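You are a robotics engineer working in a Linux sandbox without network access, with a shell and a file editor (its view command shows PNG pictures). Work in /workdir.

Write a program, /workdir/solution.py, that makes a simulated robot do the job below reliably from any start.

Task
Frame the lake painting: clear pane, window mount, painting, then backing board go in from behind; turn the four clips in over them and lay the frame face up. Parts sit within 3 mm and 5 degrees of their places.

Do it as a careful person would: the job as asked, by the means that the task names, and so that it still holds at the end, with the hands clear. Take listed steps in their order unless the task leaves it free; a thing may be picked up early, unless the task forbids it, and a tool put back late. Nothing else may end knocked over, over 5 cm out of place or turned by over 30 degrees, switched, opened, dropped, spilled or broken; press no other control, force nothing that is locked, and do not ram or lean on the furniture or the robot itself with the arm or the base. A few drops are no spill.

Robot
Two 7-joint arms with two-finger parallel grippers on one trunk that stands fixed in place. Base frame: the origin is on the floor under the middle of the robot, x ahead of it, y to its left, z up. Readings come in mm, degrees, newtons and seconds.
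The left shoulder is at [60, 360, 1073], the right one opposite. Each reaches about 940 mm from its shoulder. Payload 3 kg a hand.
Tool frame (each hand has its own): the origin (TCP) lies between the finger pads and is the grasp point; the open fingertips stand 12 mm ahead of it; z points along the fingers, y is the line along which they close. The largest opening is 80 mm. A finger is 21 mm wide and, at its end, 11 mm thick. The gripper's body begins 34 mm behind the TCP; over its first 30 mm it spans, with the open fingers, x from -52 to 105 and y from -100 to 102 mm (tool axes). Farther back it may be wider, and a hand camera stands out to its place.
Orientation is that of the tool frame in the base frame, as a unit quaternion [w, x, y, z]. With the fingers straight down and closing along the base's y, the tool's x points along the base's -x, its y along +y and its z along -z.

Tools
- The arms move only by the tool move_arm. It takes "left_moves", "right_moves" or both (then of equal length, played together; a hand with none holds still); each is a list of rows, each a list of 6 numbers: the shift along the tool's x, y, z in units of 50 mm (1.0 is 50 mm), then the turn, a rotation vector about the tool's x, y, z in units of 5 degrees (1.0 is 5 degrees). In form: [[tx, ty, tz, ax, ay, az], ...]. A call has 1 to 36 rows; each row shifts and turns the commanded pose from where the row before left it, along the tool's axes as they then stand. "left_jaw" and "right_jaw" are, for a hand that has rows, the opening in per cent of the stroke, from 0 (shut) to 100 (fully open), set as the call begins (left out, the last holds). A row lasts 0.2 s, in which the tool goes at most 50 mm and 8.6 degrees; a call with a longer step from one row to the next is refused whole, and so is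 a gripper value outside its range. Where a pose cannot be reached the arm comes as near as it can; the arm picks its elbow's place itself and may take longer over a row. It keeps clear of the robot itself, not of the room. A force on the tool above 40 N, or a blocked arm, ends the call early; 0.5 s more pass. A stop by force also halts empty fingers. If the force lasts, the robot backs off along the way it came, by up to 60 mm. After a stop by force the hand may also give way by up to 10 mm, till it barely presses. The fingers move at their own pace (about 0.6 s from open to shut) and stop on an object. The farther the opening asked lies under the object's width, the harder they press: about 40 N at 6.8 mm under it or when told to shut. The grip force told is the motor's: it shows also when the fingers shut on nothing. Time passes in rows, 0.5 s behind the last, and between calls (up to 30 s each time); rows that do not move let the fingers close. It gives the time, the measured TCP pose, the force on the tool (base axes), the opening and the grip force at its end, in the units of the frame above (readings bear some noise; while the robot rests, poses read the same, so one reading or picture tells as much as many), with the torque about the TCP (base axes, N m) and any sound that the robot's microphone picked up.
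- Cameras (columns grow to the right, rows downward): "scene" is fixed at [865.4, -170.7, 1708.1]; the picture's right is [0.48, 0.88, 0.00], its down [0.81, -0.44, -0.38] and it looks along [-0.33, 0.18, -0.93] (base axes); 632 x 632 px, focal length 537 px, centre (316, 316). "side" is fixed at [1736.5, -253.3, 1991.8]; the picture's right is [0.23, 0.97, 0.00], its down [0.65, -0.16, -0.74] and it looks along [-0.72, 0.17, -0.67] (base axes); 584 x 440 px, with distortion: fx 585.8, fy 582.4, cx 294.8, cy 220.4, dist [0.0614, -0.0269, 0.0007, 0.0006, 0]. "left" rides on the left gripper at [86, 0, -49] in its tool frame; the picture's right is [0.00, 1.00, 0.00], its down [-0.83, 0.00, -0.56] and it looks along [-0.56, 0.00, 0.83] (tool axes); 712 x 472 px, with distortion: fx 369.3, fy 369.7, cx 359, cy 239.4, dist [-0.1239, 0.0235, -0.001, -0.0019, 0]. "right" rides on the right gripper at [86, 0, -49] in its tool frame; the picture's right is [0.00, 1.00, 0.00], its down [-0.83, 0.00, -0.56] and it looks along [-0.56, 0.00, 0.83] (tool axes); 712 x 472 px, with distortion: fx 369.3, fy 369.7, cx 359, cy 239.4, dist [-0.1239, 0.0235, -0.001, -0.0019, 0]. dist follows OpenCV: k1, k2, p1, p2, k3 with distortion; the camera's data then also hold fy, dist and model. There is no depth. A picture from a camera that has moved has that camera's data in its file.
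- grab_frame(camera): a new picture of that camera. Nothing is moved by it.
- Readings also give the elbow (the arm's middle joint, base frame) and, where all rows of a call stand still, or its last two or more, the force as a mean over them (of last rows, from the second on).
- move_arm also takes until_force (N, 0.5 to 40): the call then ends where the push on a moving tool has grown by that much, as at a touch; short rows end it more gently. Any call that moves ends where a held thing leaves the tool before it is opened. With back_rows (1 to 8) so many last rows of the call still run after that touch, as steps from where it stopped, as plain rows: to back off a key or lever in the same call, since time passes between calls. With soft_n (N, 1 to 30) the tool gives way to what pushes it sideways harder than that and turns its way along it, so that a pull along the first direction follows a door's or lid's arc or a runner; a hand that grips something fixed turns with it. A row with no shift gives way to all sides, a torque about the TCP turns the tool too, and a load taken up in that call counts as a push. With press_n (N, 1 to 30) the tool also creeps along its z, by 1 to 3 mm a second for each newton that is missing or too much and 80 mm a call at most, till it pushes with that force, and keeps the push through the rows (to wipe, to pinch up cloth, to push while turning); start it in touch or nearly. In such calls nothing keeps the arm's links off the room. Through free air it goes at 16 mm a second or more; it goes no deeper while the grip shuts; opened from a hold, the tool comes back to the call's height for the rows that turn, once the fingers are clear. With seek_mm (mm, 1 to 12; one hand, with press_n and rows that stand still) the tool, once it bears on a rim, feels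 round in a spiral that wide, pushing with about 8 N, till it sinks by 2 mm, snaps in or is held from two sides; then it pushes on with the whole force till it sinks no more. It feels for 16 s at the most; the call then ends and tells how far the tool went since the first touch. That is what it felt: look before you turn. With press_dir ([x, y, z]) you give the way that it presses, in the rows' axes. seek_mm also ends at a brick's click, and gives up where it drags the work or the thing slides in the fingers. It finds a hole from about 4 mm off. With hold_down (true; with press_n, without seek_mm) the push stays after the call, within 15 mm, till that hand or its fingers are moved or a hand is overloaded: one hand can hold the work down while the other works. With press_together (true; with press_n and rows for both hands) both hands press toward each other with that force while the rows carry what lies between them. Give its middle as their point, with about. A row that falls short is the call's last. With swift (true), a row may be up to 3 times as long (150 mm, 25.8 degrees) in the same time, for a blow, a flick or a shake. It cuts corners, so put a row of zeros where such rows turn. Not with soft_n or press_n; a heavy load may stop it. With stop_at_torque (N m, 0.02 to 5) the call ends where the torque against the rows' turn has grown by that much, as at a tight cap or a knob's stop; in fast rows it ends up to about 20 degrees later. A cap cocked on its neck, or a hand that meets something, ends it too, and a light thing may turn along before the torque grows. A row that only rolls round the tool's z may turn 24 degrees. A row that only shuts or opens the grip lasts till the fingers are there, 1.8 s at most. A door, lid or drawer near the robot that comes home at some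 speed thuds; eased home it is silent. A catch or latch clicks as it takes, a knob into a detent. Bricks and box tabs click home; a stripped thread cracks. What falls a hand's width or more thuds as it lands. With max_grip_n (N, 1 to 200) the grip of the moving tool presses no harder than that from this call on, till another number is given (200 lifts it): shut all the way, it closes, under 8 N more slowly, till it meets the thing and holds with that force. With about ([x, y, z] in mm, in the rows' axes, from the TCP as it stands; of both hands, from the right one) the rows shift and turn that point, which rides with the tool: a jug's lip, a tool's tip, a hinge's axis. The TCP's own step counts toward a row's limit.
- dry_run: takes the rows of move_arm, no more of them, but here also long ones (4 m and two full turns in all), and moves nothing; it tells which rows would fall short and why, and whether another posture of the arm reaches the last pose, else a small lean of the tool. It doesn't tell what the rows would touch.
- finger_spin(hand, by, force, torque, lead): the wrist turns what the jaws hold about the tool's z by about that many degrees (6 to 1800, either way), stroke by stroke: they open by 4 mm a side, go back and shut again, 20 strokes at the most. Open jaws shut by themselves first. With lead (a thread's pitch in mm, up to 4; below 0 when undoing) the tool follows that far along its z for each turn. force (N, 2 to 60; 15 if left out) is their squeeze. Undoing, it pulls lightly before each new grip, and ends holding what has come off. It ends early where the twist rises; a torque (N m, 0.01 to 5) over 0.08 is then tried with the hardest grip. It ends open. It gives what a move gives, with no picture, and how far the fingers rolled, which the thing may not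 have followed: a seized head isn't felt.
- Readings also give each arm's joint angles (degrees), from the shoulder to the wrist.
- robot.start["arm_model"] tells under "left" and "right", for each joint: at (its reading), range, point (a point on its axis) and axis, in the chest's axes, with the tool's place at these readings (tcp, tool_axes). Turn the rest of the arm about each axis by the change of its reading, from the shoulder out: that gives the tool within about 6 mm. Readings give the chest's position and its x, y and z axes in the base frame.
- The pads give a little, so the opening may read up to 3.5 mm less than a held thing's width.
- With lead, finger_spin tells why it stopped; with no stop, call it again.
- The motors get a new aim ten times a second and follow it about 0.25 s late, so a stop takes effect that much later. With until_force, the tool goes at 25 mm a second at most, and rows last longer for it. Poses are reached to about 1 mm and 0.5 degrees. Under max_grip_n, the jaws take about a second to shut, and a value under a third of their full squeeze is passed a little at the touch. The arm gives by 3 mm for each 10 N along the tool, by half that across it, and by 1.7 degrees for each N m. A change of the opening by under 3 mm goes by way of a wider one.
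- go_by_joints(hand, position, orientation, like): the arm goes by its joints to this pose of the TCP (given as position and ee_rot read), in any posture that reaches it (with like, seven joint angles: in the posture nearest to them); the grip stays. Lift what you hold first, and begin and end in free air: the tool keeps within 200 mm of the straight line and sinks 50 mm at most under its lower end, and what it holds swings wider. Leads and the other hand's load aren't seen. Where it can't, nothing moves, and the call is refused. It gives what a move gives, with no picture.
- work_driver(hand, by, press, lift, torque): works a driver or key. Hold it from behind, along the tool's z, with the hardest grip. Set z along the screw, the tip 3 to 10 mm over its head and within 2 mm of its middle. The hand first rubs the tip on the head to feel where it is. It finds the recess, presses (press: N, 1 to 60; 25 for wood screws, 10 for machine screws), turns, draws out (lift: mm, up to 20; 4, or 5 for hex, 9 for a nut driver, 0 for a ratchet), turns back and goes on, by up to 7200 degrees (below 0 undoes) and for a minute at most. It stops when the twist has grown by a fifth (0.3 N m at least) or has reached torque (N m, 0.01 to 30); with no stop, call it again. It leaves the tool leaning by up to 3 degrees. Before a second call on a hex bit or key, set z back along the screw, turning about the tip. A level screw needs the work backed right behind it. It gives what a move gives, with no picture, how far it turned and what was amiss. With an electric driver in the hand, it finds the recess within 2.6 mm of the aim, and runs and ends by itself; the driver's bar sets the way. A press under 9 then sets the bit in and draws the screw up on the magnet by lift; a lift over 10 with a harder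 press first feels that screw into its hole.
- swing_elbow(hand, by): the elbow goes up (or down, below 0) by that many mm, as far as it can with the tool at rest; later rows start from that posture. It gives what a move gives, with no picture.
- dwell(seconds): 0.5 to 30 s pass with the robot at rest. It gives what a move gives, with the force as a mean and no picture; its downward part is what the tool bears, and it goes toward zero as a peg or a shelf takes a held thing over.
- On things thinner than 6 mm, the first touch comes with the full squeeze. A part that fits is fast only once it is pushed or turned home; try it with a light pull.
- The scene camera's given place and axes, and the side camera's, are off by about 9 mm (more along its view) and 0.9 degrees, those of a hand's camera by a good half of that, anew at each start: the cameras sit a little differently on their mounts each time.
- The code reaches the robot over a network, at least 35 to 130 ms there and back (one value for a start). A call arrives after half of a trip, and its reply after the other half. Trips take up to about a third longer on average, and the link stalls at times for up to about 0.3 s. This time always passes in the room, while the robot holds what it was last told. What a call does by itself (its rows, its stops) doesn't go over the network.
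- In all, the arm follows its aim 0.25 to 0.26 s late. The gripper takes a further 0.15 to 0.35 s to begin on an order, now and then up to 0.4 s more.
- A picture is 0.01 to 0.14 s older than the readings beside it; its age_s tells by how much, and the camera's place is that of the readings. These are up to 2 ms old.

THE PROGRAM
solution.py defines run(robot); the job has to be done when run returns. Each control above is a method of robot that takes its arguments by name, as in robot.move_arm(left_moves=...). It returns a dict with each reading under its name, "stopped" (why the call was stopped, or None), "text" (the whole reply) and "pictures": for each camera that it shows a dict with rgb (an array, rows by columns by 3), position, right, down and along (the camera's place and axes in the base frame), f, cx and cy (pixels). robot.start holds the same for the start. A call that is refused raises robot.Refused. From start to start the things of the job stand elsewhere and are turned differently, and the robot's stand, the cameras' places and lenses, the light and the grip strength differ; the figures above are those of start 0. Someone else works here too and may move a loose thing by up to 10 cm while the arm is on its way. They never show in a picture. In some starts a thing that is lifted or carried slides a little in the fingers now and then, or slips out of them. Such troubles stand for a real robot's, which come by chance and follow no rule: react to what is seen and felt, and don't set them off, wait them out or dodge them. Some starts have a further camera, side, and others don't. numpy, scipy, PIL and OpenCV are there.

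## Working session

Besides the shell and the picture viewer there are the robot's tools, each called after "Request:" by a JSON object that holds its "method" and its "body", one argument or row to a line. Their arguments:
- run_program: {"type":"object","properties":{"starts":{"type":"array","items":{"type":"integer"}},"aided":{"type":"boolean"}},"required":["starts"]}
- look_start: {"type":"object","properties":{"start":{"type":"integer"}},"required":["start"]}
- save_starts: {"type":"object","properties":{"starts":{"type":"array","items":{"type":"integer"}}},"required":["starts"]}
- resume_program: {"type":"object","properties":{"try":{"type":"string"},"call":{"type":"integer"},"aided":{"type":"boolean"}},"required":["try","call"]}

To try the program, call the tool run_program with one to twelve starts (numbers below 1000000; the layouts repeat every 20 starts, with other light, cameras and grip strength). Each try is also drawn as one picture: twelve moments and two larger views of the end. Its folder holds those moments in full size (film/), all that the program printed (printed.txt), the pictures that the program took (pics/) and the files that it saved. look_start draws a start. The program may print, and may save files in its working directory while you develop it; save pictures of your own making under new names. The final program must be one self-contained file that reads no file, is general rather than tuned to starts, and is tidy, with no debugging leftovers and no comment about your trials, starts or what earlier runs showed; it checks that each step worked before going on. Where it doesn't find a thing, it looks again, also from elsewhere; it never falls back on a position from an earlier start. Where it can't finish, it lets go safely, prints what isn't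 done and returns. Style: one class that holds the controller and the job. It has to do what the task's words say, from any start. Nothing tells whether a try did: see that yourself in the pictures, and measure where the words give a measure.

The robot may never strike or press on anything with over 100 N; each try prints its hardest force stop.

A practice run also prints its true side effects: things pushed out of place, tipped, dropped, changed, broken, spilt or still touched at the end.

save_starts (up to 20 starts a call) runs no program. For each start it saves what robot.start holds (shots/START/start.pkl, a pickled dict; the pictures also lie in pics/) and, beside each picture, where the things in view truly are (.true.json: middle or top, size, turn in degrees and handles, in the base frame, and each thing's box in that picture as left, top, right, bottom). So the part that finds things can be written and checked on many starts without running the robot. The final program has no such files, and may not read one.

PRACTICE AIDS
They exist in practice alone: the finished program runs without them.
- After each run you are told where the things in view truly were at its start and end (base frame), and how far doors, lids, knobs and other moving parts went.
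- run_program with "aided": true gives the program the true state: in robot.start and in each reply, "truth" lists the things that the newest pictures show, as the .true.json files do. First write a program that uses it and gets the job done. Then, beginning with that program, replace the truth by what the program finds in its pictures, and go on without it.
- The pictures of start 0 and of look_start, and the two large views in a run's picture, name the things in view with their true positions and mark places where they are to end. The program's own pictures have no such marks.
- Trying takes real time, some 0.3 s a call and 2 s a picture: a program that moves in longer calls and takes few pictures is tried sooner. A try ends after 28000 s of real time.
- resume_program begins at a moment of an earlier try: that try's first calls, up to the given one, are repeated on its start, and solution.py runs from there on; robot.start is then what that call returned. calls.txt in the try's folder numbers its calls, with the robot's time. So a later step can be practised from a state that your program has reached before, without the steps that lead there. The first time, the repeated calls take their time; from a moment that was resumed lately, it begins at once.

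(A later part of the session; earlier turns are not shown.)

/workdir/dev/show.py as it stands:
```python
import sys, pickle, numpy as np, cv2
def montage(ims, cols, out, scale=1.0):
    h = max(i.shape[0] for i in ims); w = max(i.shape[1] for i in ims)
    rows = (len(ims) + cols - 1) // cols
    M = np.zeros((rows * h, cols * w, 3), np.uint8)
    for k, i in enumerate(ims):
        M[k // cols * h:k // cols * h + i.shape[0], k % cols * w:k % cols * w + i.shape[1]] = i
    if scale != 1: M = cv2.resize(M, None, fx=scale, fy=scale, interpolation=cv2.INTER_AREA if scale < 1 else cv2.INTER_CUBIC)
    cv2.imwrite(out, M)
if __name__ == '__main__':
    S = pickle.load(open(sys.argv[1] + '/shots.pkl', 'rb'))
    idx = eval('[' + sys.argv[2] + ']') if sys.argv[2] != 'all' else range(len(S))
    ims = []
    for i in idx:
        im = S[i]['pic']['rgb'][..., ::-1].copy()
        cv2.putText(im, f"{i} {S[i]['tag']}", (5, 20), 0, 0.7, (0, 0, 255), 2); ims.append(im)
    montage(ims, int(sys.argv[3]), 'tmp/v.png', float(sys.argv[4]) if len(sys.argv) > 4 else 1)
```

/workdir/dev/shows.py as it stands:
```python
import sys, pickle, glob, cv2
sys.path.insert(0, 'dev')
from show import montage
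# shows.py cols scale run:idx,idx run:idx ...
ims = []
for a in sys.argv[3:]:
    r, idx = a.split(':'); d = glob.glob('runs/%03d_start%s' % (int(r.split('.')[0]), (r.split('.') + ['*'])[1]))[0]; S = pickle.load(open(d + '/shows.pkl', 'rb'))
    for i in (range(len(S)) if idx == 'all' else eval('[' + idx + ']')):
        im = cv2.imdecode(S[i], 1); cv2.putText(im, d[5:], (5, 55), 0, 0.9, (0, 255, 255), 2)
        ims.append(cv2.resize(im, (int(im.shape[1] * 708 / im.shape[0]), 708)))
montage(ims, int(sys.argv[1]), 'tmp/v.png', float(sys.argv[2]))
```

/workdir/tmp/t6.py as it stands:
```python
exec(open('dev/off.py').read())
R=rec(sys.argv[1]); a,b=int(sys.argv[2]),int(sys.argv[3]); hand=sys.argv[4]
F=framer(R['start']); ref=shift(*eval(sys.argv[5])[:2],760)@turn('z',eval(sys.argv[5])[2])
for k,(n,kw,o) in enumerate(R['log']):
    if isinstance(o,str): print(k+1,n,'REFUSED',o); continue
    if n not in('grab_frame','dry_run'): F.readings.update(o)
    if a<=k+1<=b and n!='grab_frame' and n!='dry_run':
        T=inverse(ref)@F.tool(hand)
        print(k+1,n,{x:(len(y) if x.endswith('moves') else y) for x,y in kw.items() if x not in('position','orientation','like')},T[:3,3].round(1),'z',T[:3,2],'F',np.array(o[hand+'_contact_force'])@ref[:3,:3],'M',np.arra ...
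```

View /workdir/runs/018_start31/film.png

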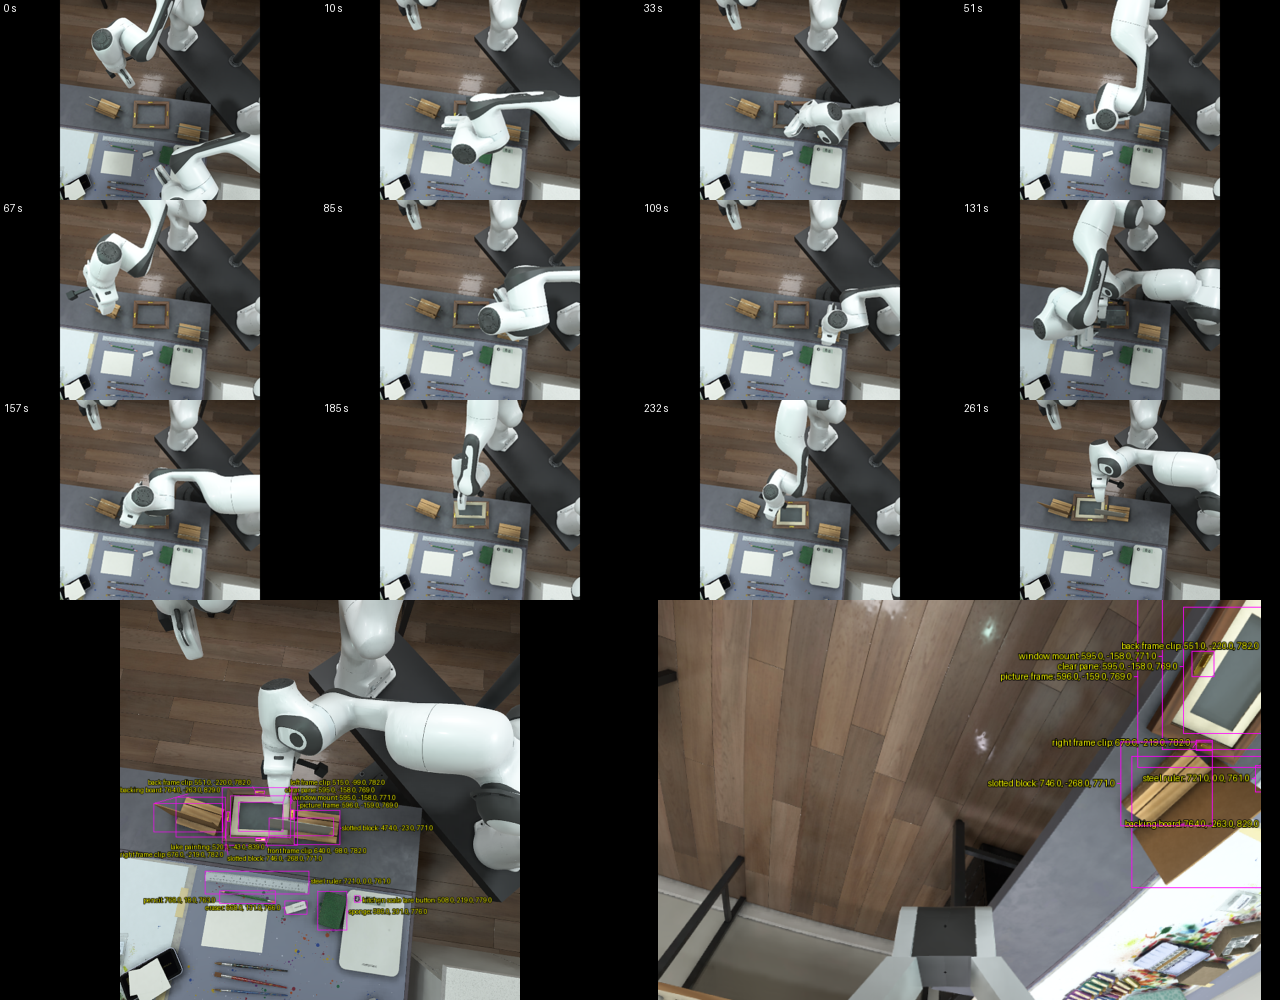

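```bash
cd /workdir; tail -32 runs/018_start31/notes.txt | cut -c1-170;  python3 tmp/t6.py 18.31 168 184 left '(514,-45,-38)' | cut -c1-230; grep -h "likeness" runs/018_start25/notes.txt; grep -l slipped runs/018*/notes.txt
```

```text
[127 t=176] stands [0. 0. 1. 1. 1. 1. 1. 1. 1. 1.] [1. 1. 1. 1. 1. 1. 1. 1. 1. 1.] #22
[130 t=180] picked window mount right (34, 0, 180) 0.90 44.00
[131 t=181] lifted 0.90 None
[132 t=185] reach 96 [('left', 7, 8), ('left', 6, 9), ('left', 6, 10), ('left', 7, 10), ('left', 5, 11)]
[137 t=192] frame left [515.11 -45.58 778.  ] -38.22 23 1.00 #23
[137 t=192] sheet [ 0.64 -0.62] 0.18 0.87 36 1.00 #24
[140 t=195] frame left [515.08 -45.56 778.  ] -38.22 21 1.00 #25
[140 t=195] sheet [-0.08  0.09] 0.10 0.83 34 1.00 #26
[151 t=210] reach 8 [('left', 0, 7), ('left', 2, 7), ('left', 1, 8), ('left', 2, 8), ('left', 1, 9)]
[153 t=214] reach 72 [('right', 18, 9), ('right', 6, 10), ('right', 12, 10), ('right', 12, 10), ('right', 18, 11)]
[159]    stop move_arm: stopped in row 12 (right hand): the force on the tool changed by as much as was asked; the commanded pose now 
[159 t=224] probe right 0.00 [0.5, 0.4, 0.0]
[160 t=225] reach 72 [('right', 24, 3), ('right', 6, 4), ('right', 6, 4), ('right', 6, 5), ('right', 66, 6)]
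[164]    stop move_arm: stopped in row 12 (right hand): the force on the tool changed by as much as was asked; the commanded pose now 
[164 t=231] probe right -0.20 [-0.3, -0.9, 0.1]
[165 t=232] reach 8 [('right', 0, 8), ('right', 2, 8), ('right', 1, 8), ('right', 3, 8), ('right', 2, 8)]
[167 t=237] reach 16 [('left', 13, 20), ('left', 13, 21), ('left', 13, 21), ('left', 14, 24), ('left', 14, 25)]
[172 t=242] stands [0. 0. 0. 0. 1. 1. 1. 1. 1. 1. 1. 1.] [1. 1. 1. 1. 1. 1. 1. 1. 1. 1. 1. 1.] #27
[175 t=247] picked painting left (34, 0, 180) 0.90 43.90
[176 t=248] lifted 0.40 None
[179 t=253] Traceback (most recent call last):
  File "solution.py", line 1173, in run
    self.insert(name)
    ~~~~~~~~~~~^^^^^^
  File "solution.py", line 923, in insert
    self.go(hand, *(sheet @ hold for sheet in carry[1:]), step=25, angle=5)
    ~~~~~~~^^^^^^^^^^^^^^^^^^^^^^^^^^^^^^^^^^^^^^^^^^^^^^^^^^^^^^^^^^^^^^^^
  File "solution.py", line 170, in go
    raise RuntimeError(f"the {hand} hand did not get where it was sent ({self.readings['stopped']})")
RuntimeError: the left hand did not get where it was sent (None)

[180]    stop move_arm: stopped in row 2 (left hand): the force on the tool changed by as much as was asked; the commanded pose now li
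168 go_by_joints {'hand': 'left'} [-194.5  120.8  189.1] z [-0.  0. -1.] F [-0.54  0.85 -0.1 ] M [0.   0.   0.01] 80.0 {} 
170 move_arm {'left_moves': 1, 'left_jaw': 62.5} [-194.6  120.8  189.1] z [-0.  0. -1.] F [-0.44 -0.09 -0.1 ] M [0.   0.   0.03] 49.9 {} 
171 dwell {'seconds': 0.5} [-194.6  120.7  189.1] z [-0.  0. -1.] F [ 0.73  0.69 -0.6 ] M [-0.01  0.02 -0.02] 49.9 {} 
173 move_arm {'left_moves': 2, 'left_jaw': 40.0} [-194.2  120.   152.9] z [-0. -0. -1.] F [ 0.44  0.09 -0.1 ] M [-0.   -0.01 -0.02] 32.2 {} 
174 move_arm {'left_moves': 5, 'until_force': 4} [-194.5  119.8  128. ] z [-0.  0. -1.] F [-0.47 -0.37  0.7 ] M [0.02 0.01 0.  ] 32.2 {} 
175 move_arm {'left_moves': 1, 'left_jaw': 0.0} [-194.4  119.9  128. ] z [-0.    0.01 -1.  ] F [-0.05  0.72 -0.2 ] M [ 0.04 -0.03 -0.05] 0.9 {} 
176 move_arm {'left_moves': 4} [-194.9  119.8  164.9] z [-0. -0. -1.] F [-0.41 -0.45  0.  ] M [-0.02  0.03 -0.04] 0.4 {} 
177 move_arm {'left_moves': 16} [ 39.1 -45.6 153.9] z [ 0.01  0.57 -0.82] F [ 4.84 -0.02 13.1 ] M [-0.08  0.25 -0.04] 0.5 {} 
178 move_arm {'left_moves': 1} [ 36.6 -46.5 151.3] z [ 0.01  0.57 -0.82] F [ 5.6   0.95 20.9 ] M [ 0.    0.18 -0.06] 0.5 {} 
179 move_arm {'left_moves': 1} [ 36.1 -45.4 149.3] z [ 0.01  0.57 -0.82] F [ 9.79  0.79 27.1 ] M [ 0.05  0.13 -0.05] 0.5 {} 
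180 move_arm {'left_moves': 23, 'until_force': 3} [ 37.4 -47.8 151.7] z [ 0.01  0.57 -0.82] F [1.3  0.13 4.9 ] M [-0.08  0.14 -0.04] 0.5 {} stopped in row 2 (left hand): the force on the tool changed 
181 move_arm {'left_moves': 1, 'left_jaw': 25.625} [ 38.4 -48.8 152.7] z [ 0.01  0.57 -0.82] F [0.36 0.03 0.9 ] M [ 0.    0.01 -0.05] 20.7 {} 
182 move_arm {'left_moves': 5} [ 35.4 -68.7 179.8] z [ 0.01  0.57 -0.82] F [0.08 0.06 0.7 ] M [-0.01 -0.04 -0.04] 20.7 {} 
183 move_arm {'left_moves': 2} [ 35.4 -69.2 220.1] z [ 0.01  0.57 -0.82] F [-0.12  0.16 -1.2 ] M [-0.   -0.01 -0.04] 20.7 {} 
184 move_arm {'right_moves': 1} [ 35.4 -69.2 220.1] z [ 0.01  0.57 -0.82] F [ 0.26 -0.82 -0.4 ] M [-0.02  0.04  0.  ] 20.7 {} 
[56 t=76] likeness right -1 [1.61 1.46 1.19] [1.06 0.73 0.41] 1.00 0.00 0.00
[56 t=76] likeness right 1 [0.88 0.63 0.36] [0.89 0.63 0.37] 0.00 0.00 0.99
[67 t=90] likeness left -1 [1.17 1.37 1.54] [1.35 1.43 1.34] 0.00 0.08 0.00
[67 t=90] likeness left 1 [1.1  1.06 1.07] [2.04 1.87 1.73] 0.00 0.00 0.00
[77 t=106] likeness right -1 [1.82 1.66 1.36] [1.15 0.81 0.47] 1.00 0.00 0.00
[77 t=106] likeness right 1 [1.14 0.83 0.49] [1.11 0.8  0.47] 0.00 0.00 1.00
[84 t=116] likeness left -1 [1.1  1.25 1.36] [1.33 1.28 1.13] 0.00 0.00 0.00
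[84 t=116] likeness left 1 [1.13 1.14 1.16] [1.76 1.65 1.52] 0.00 0.00 0.00
[92 t=128] likeness right -1 [1.44 1.29 1.02] [1.05 0.73 0.42] 0.34 0.00 0.00
[92 t=128] likeness right 1 [0.78 0.55 0.29] [0.78 0.54 0.29] 0.00 0.00 0.58
[99 t=138] likeness left -1 [1.1  1.25 1.36] [1.33 1.28 1.14] 0.00 0.00 0.00
[99 t=138] likeness left 1 [1.19 1.19 1.19] [1.78 1.66 1.52] 0.00 0.00 0.00
```

```bash
cd /workdir && cat > dev/sumry.py <<'E'
import sys,glob,re
for d in sorted(glob.glob('runs/%s_*'%sys.argv[1])):
    L=open(d+'/notes.txt').read().splitlines(); out=[]
    for l in L:
        t=l.split('] ',1)[-1].strip()
        if t.startswith('picked'): out.append('|'+t.split()[1][:4]+' '+t.split()[-2])
        elif t.startswith('lifted'): out.append('>'+t.split()[1])
        elif t.startswith('sheet'):
            v=[float(x) for x in re.findall(r'-?\d+\.?\d*',t)[:6]]
            if max(map(abs,v[:2]))>1.8 or abs(v[2])>0.8 or v[5]<0.7: out.append('S'+str(v))
        elif t.startswith('probe'):
            v=float(t.split()[2])
            if abs(v)>0.7: out.append('P%.1f'%v)
        elif t.startswith(('landed','low ','flip ')): out.append(' '.join(t.split()[:2]) if t[0]=='l' else t)
        elif t.startswith(('slipped','RuntimeError','REFUSED','dry')): out.append(t[:60])
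    print(d[5:],' '.join(out))
E
python3 dev/sumry.py 018; python3 dev/shows.py 2 0.7 18.25:15,16,19,20; grep "front\|block" runs/018_start25/notes.txt | cut -c1-100 | head -12
```

```text
018_start21 |clea 1.40 >1.40 |wind 1.30 >1.30 |pain 1.40 >1.40 S[7.92, -12.14, 8.53, 0.81, 34.0, 0.97] |back 2.50 >2.50 S[-2.94, -2.87, -3.21, 0.65, 25.0, 0.93] flip right (20, 0, 22, -180, 140) 28.30 landed 3.33 low 21.60
018_start22 |clea 1.10 >1.10 |wind 0.90 >0.90 |pain 0.90 >0.90 |back 2.30 >2.30 S[2.94, -3.78, 2.93, 0.82, 36.0, 0.97] flip left (-20, 180, 22, -180, 140) 29.91 landed 10.53 low 20.30
018_start23 |clea 1.10 >1.10 |wind 1.00 >1.00 |pain 1.10 >1.10 |back 2.10 >2.10 flip left (-20, 0, 30, 180, 140) 24.54 landed 5.13 low 22.70
018_start25 RuntimeError: the four sheets cannot be told apart
018_start26 P-0.8 |clea 1.30 >1.30 S[0.29, 1.93, 0.26, 0.76, 22.0, 0.85] S[-1.47, -2.75, 0.26, 0.66, 24.0, 1.0] |wind 1.00 >1.00 |pain 1.00 >1.00 |back 2.40 >2.40 flip left (-20, 180, 22, -180, 140) 26.58 landed 0.93 low 22.90
018_start28 P-0.7 |clea 1.40 >1.40 S[3.19, -4.9, 2.65, 0.76, 32.0, 0.94] |wind 1.40 >1.40 |pain 1.50 >1.50 |back 2.20 >2.20 flip left (20, 180, 30, -180, 140) 27.61 landed 12.23 low 20.60
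018_start29 |clea 1.50 >1.50 |wind 1.00 >1.00 |pain 1.50 >1.50 |back 2.30 >2.30 S[2.92, -4.9, 3.1, 0.74, 33.0, 0.94] flip left (-20, 0, 22, 180, 140) 27.02 landed 0.73 low 22.30
018_start30 |clea 1.50 >1.50 S[0.4, -2.12, 0.4, 0.63, 26.0, 0.96] S[-2.13, 1.22, 0.25, 0.6, 22.0, 0.88] |wind 1.00 >1.00 |pain 1.30 >1.30 |back 2.00 >2.00 S[1.73, -3.95, 2.7, 0.78, 34.0, 0.94] flip left (20, 180, 22, -180, 140) 26.65 landed 2.33 low 22.30
018_start31 |clea 1.10 >1.10 |wind 0.90 >0.90 |pain 0.90 >0.40 RuntimeError: the left hand did not get where it was sent (N
018_start32 |clea 1.30 >1.30 |wind 1.20 >1.20 S[-0.53, -4.55, -2.65, 0.87, 36.0, 1.0] |pain 1.40 >1.40 |back 2.00 >2.00 flip left (-20, 180, 30, -180, 140) 28.10 landed 5.03 low 23.00
018_start34 |clea 0.90 >0.90 S[2.46, -2.19, 0.57, 0.71, 18.0, 0.69] S[-2.15, 0.65, -0.23, 0.64, 23.0, 0.96] |wind 1.30 >1.30 |pain 1.00 >1.00 S[-0.01, -1.93, 0.14, 0.7, 26.0, 0.9] |back 2.20 >2.20 S[-0.35, -1.89, 0.55, 0.81, 37.0, 1.0] flip left (-20, 180, 22, -180, 140) 27.51 landed 1.33 low 22.60
018_start35 |clea 1.40 >1.30 |wind 1.00 >1.00 |pain 1.00 >1.00 |back 2.20 >2.20 flip left (-20, 180, 22, -180, 140) 28.60 landed 1.53 low 22.30
[50 t=68] block right [ 710.26 -190.82  782.86] -46.73 0.47 30 1.00 #11
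[53 t=72] block right [ 710.11 -190.85  782.86] -46.66 0.74 30 1.00 #12
[56 t=76] front right #13
[61 t=83] block left [352.21 186.75 782.86] -79.43 0.29 17 0.57 #14
[64 t=86] block left [352.33 186.94 782.86] -79.48 0.29 19 0.63 #15
[67 t=90] front left #16
[73 t=100] block right [ 710.12 -190.64  782.86] -46.69 0.71 30 1.00 #17
[77 t=106] front right #18
[81 t=113] block left [352.35 187.01 782.86] -79.26 0.44 19 0.63 #19
[84 t=116] front left #20
[89 t=125] block right [ 710.34 -190.84  782.86] -46.64 0.71 30 1.00 #21
[92 t=128] front right #22
```

View /workdir/tmp/v.png

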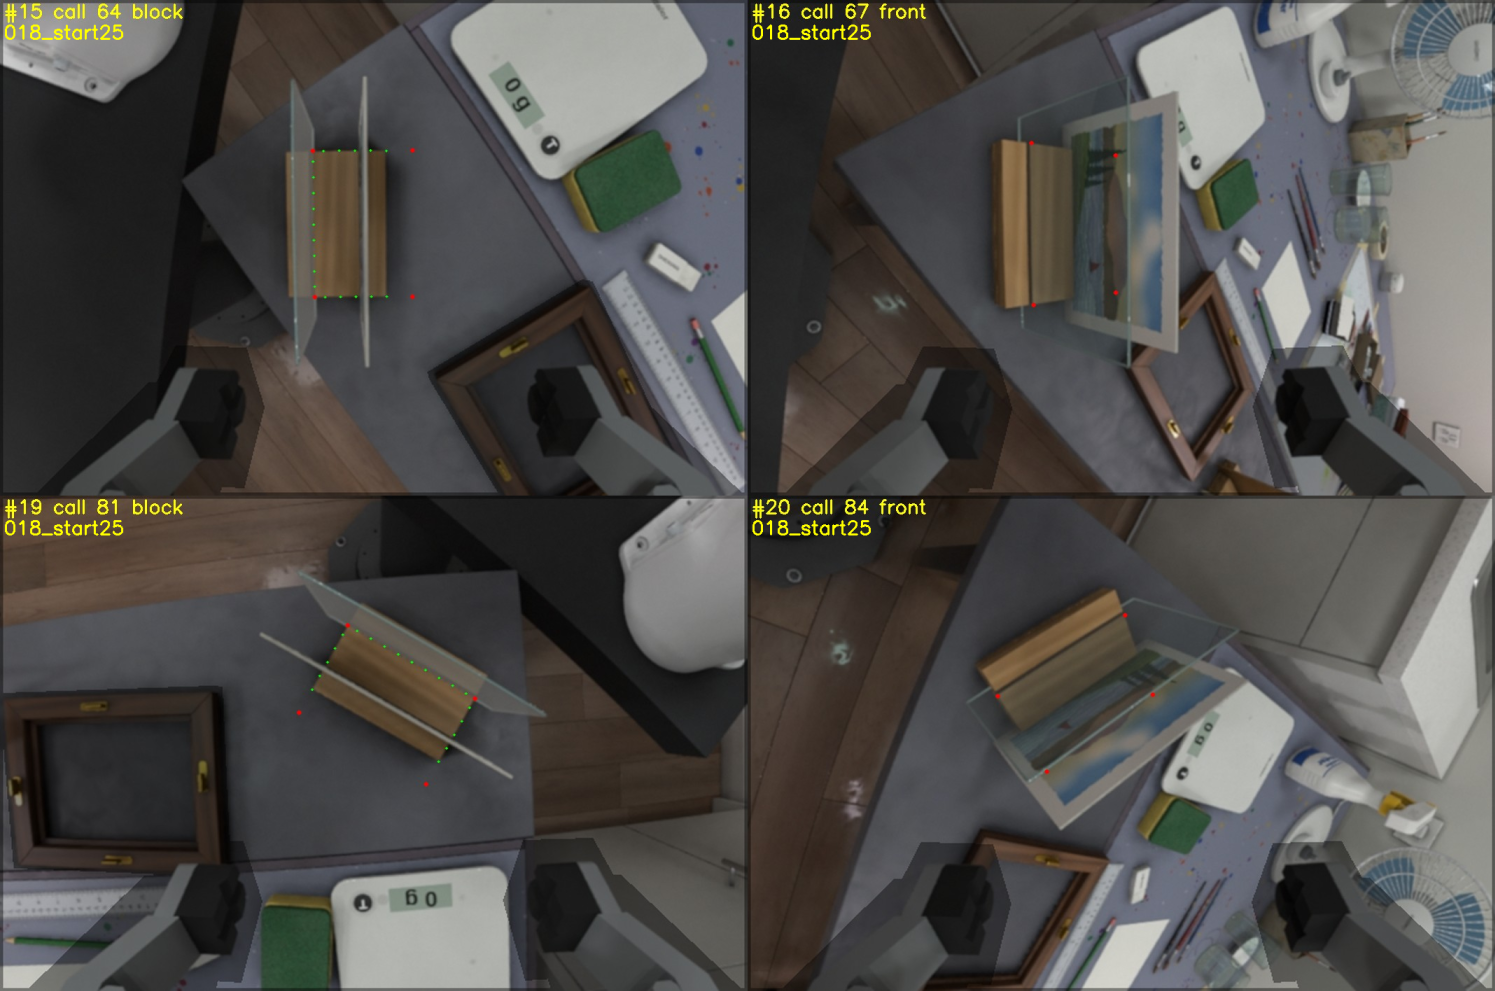

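```bash
cd /workdir && for s in 26 30 34; do grep "sheet \|\] frame " runs/018_start$s/notes.txt | grep -B1 "sheet " | head -4 | cut -c1-100; done; python3 dev/shows.py 2 0.85 18.26:19,21 18.30:19,21 18.34:19,21
```

```text
[92 t=132] frame right [567.23 -25.87 777.9 ] -40.82 33 1.00 #18
[92 t=132] sheet [0.29 1.93] 0.26 0.76 22 0.85 #19
[95 t=134] frame right [567.14 -25.88 777.9 ] -40.79 32 1.00 #20
[95 t=134] sheet [-1.47 -2.75] 0.26 0.66 24 1.00 #21
[95 t=137] frame right [681.37  -7.57 777.8 ] -46.68 31 1.00 #18
[95 t=137] sheet [ 0.4  -2.12] 0.40 0.63 26 0.96 #19
[98 t=140] frame right [681.54  -7.57 777.8 ] -46.65 31 0.97 #20
[98 t=140] sheet [-2.13  1.22] 0.25 0.60 22 0.88 #21
[91 t=122] frame right [590.37  44.35 778.  ] -40.09 32 1.00 #18
[91 t=122] sheet [ 2.46 -2.19] 0.57 0.71 18 0.69 #19
[94 t=124] frame right [590.26  44.37 778.  ] -40.07 32 1.00 #20
[94 t=124] sheet [-2.15  0.65] -0.23 0.64 23 0.96 #21
```

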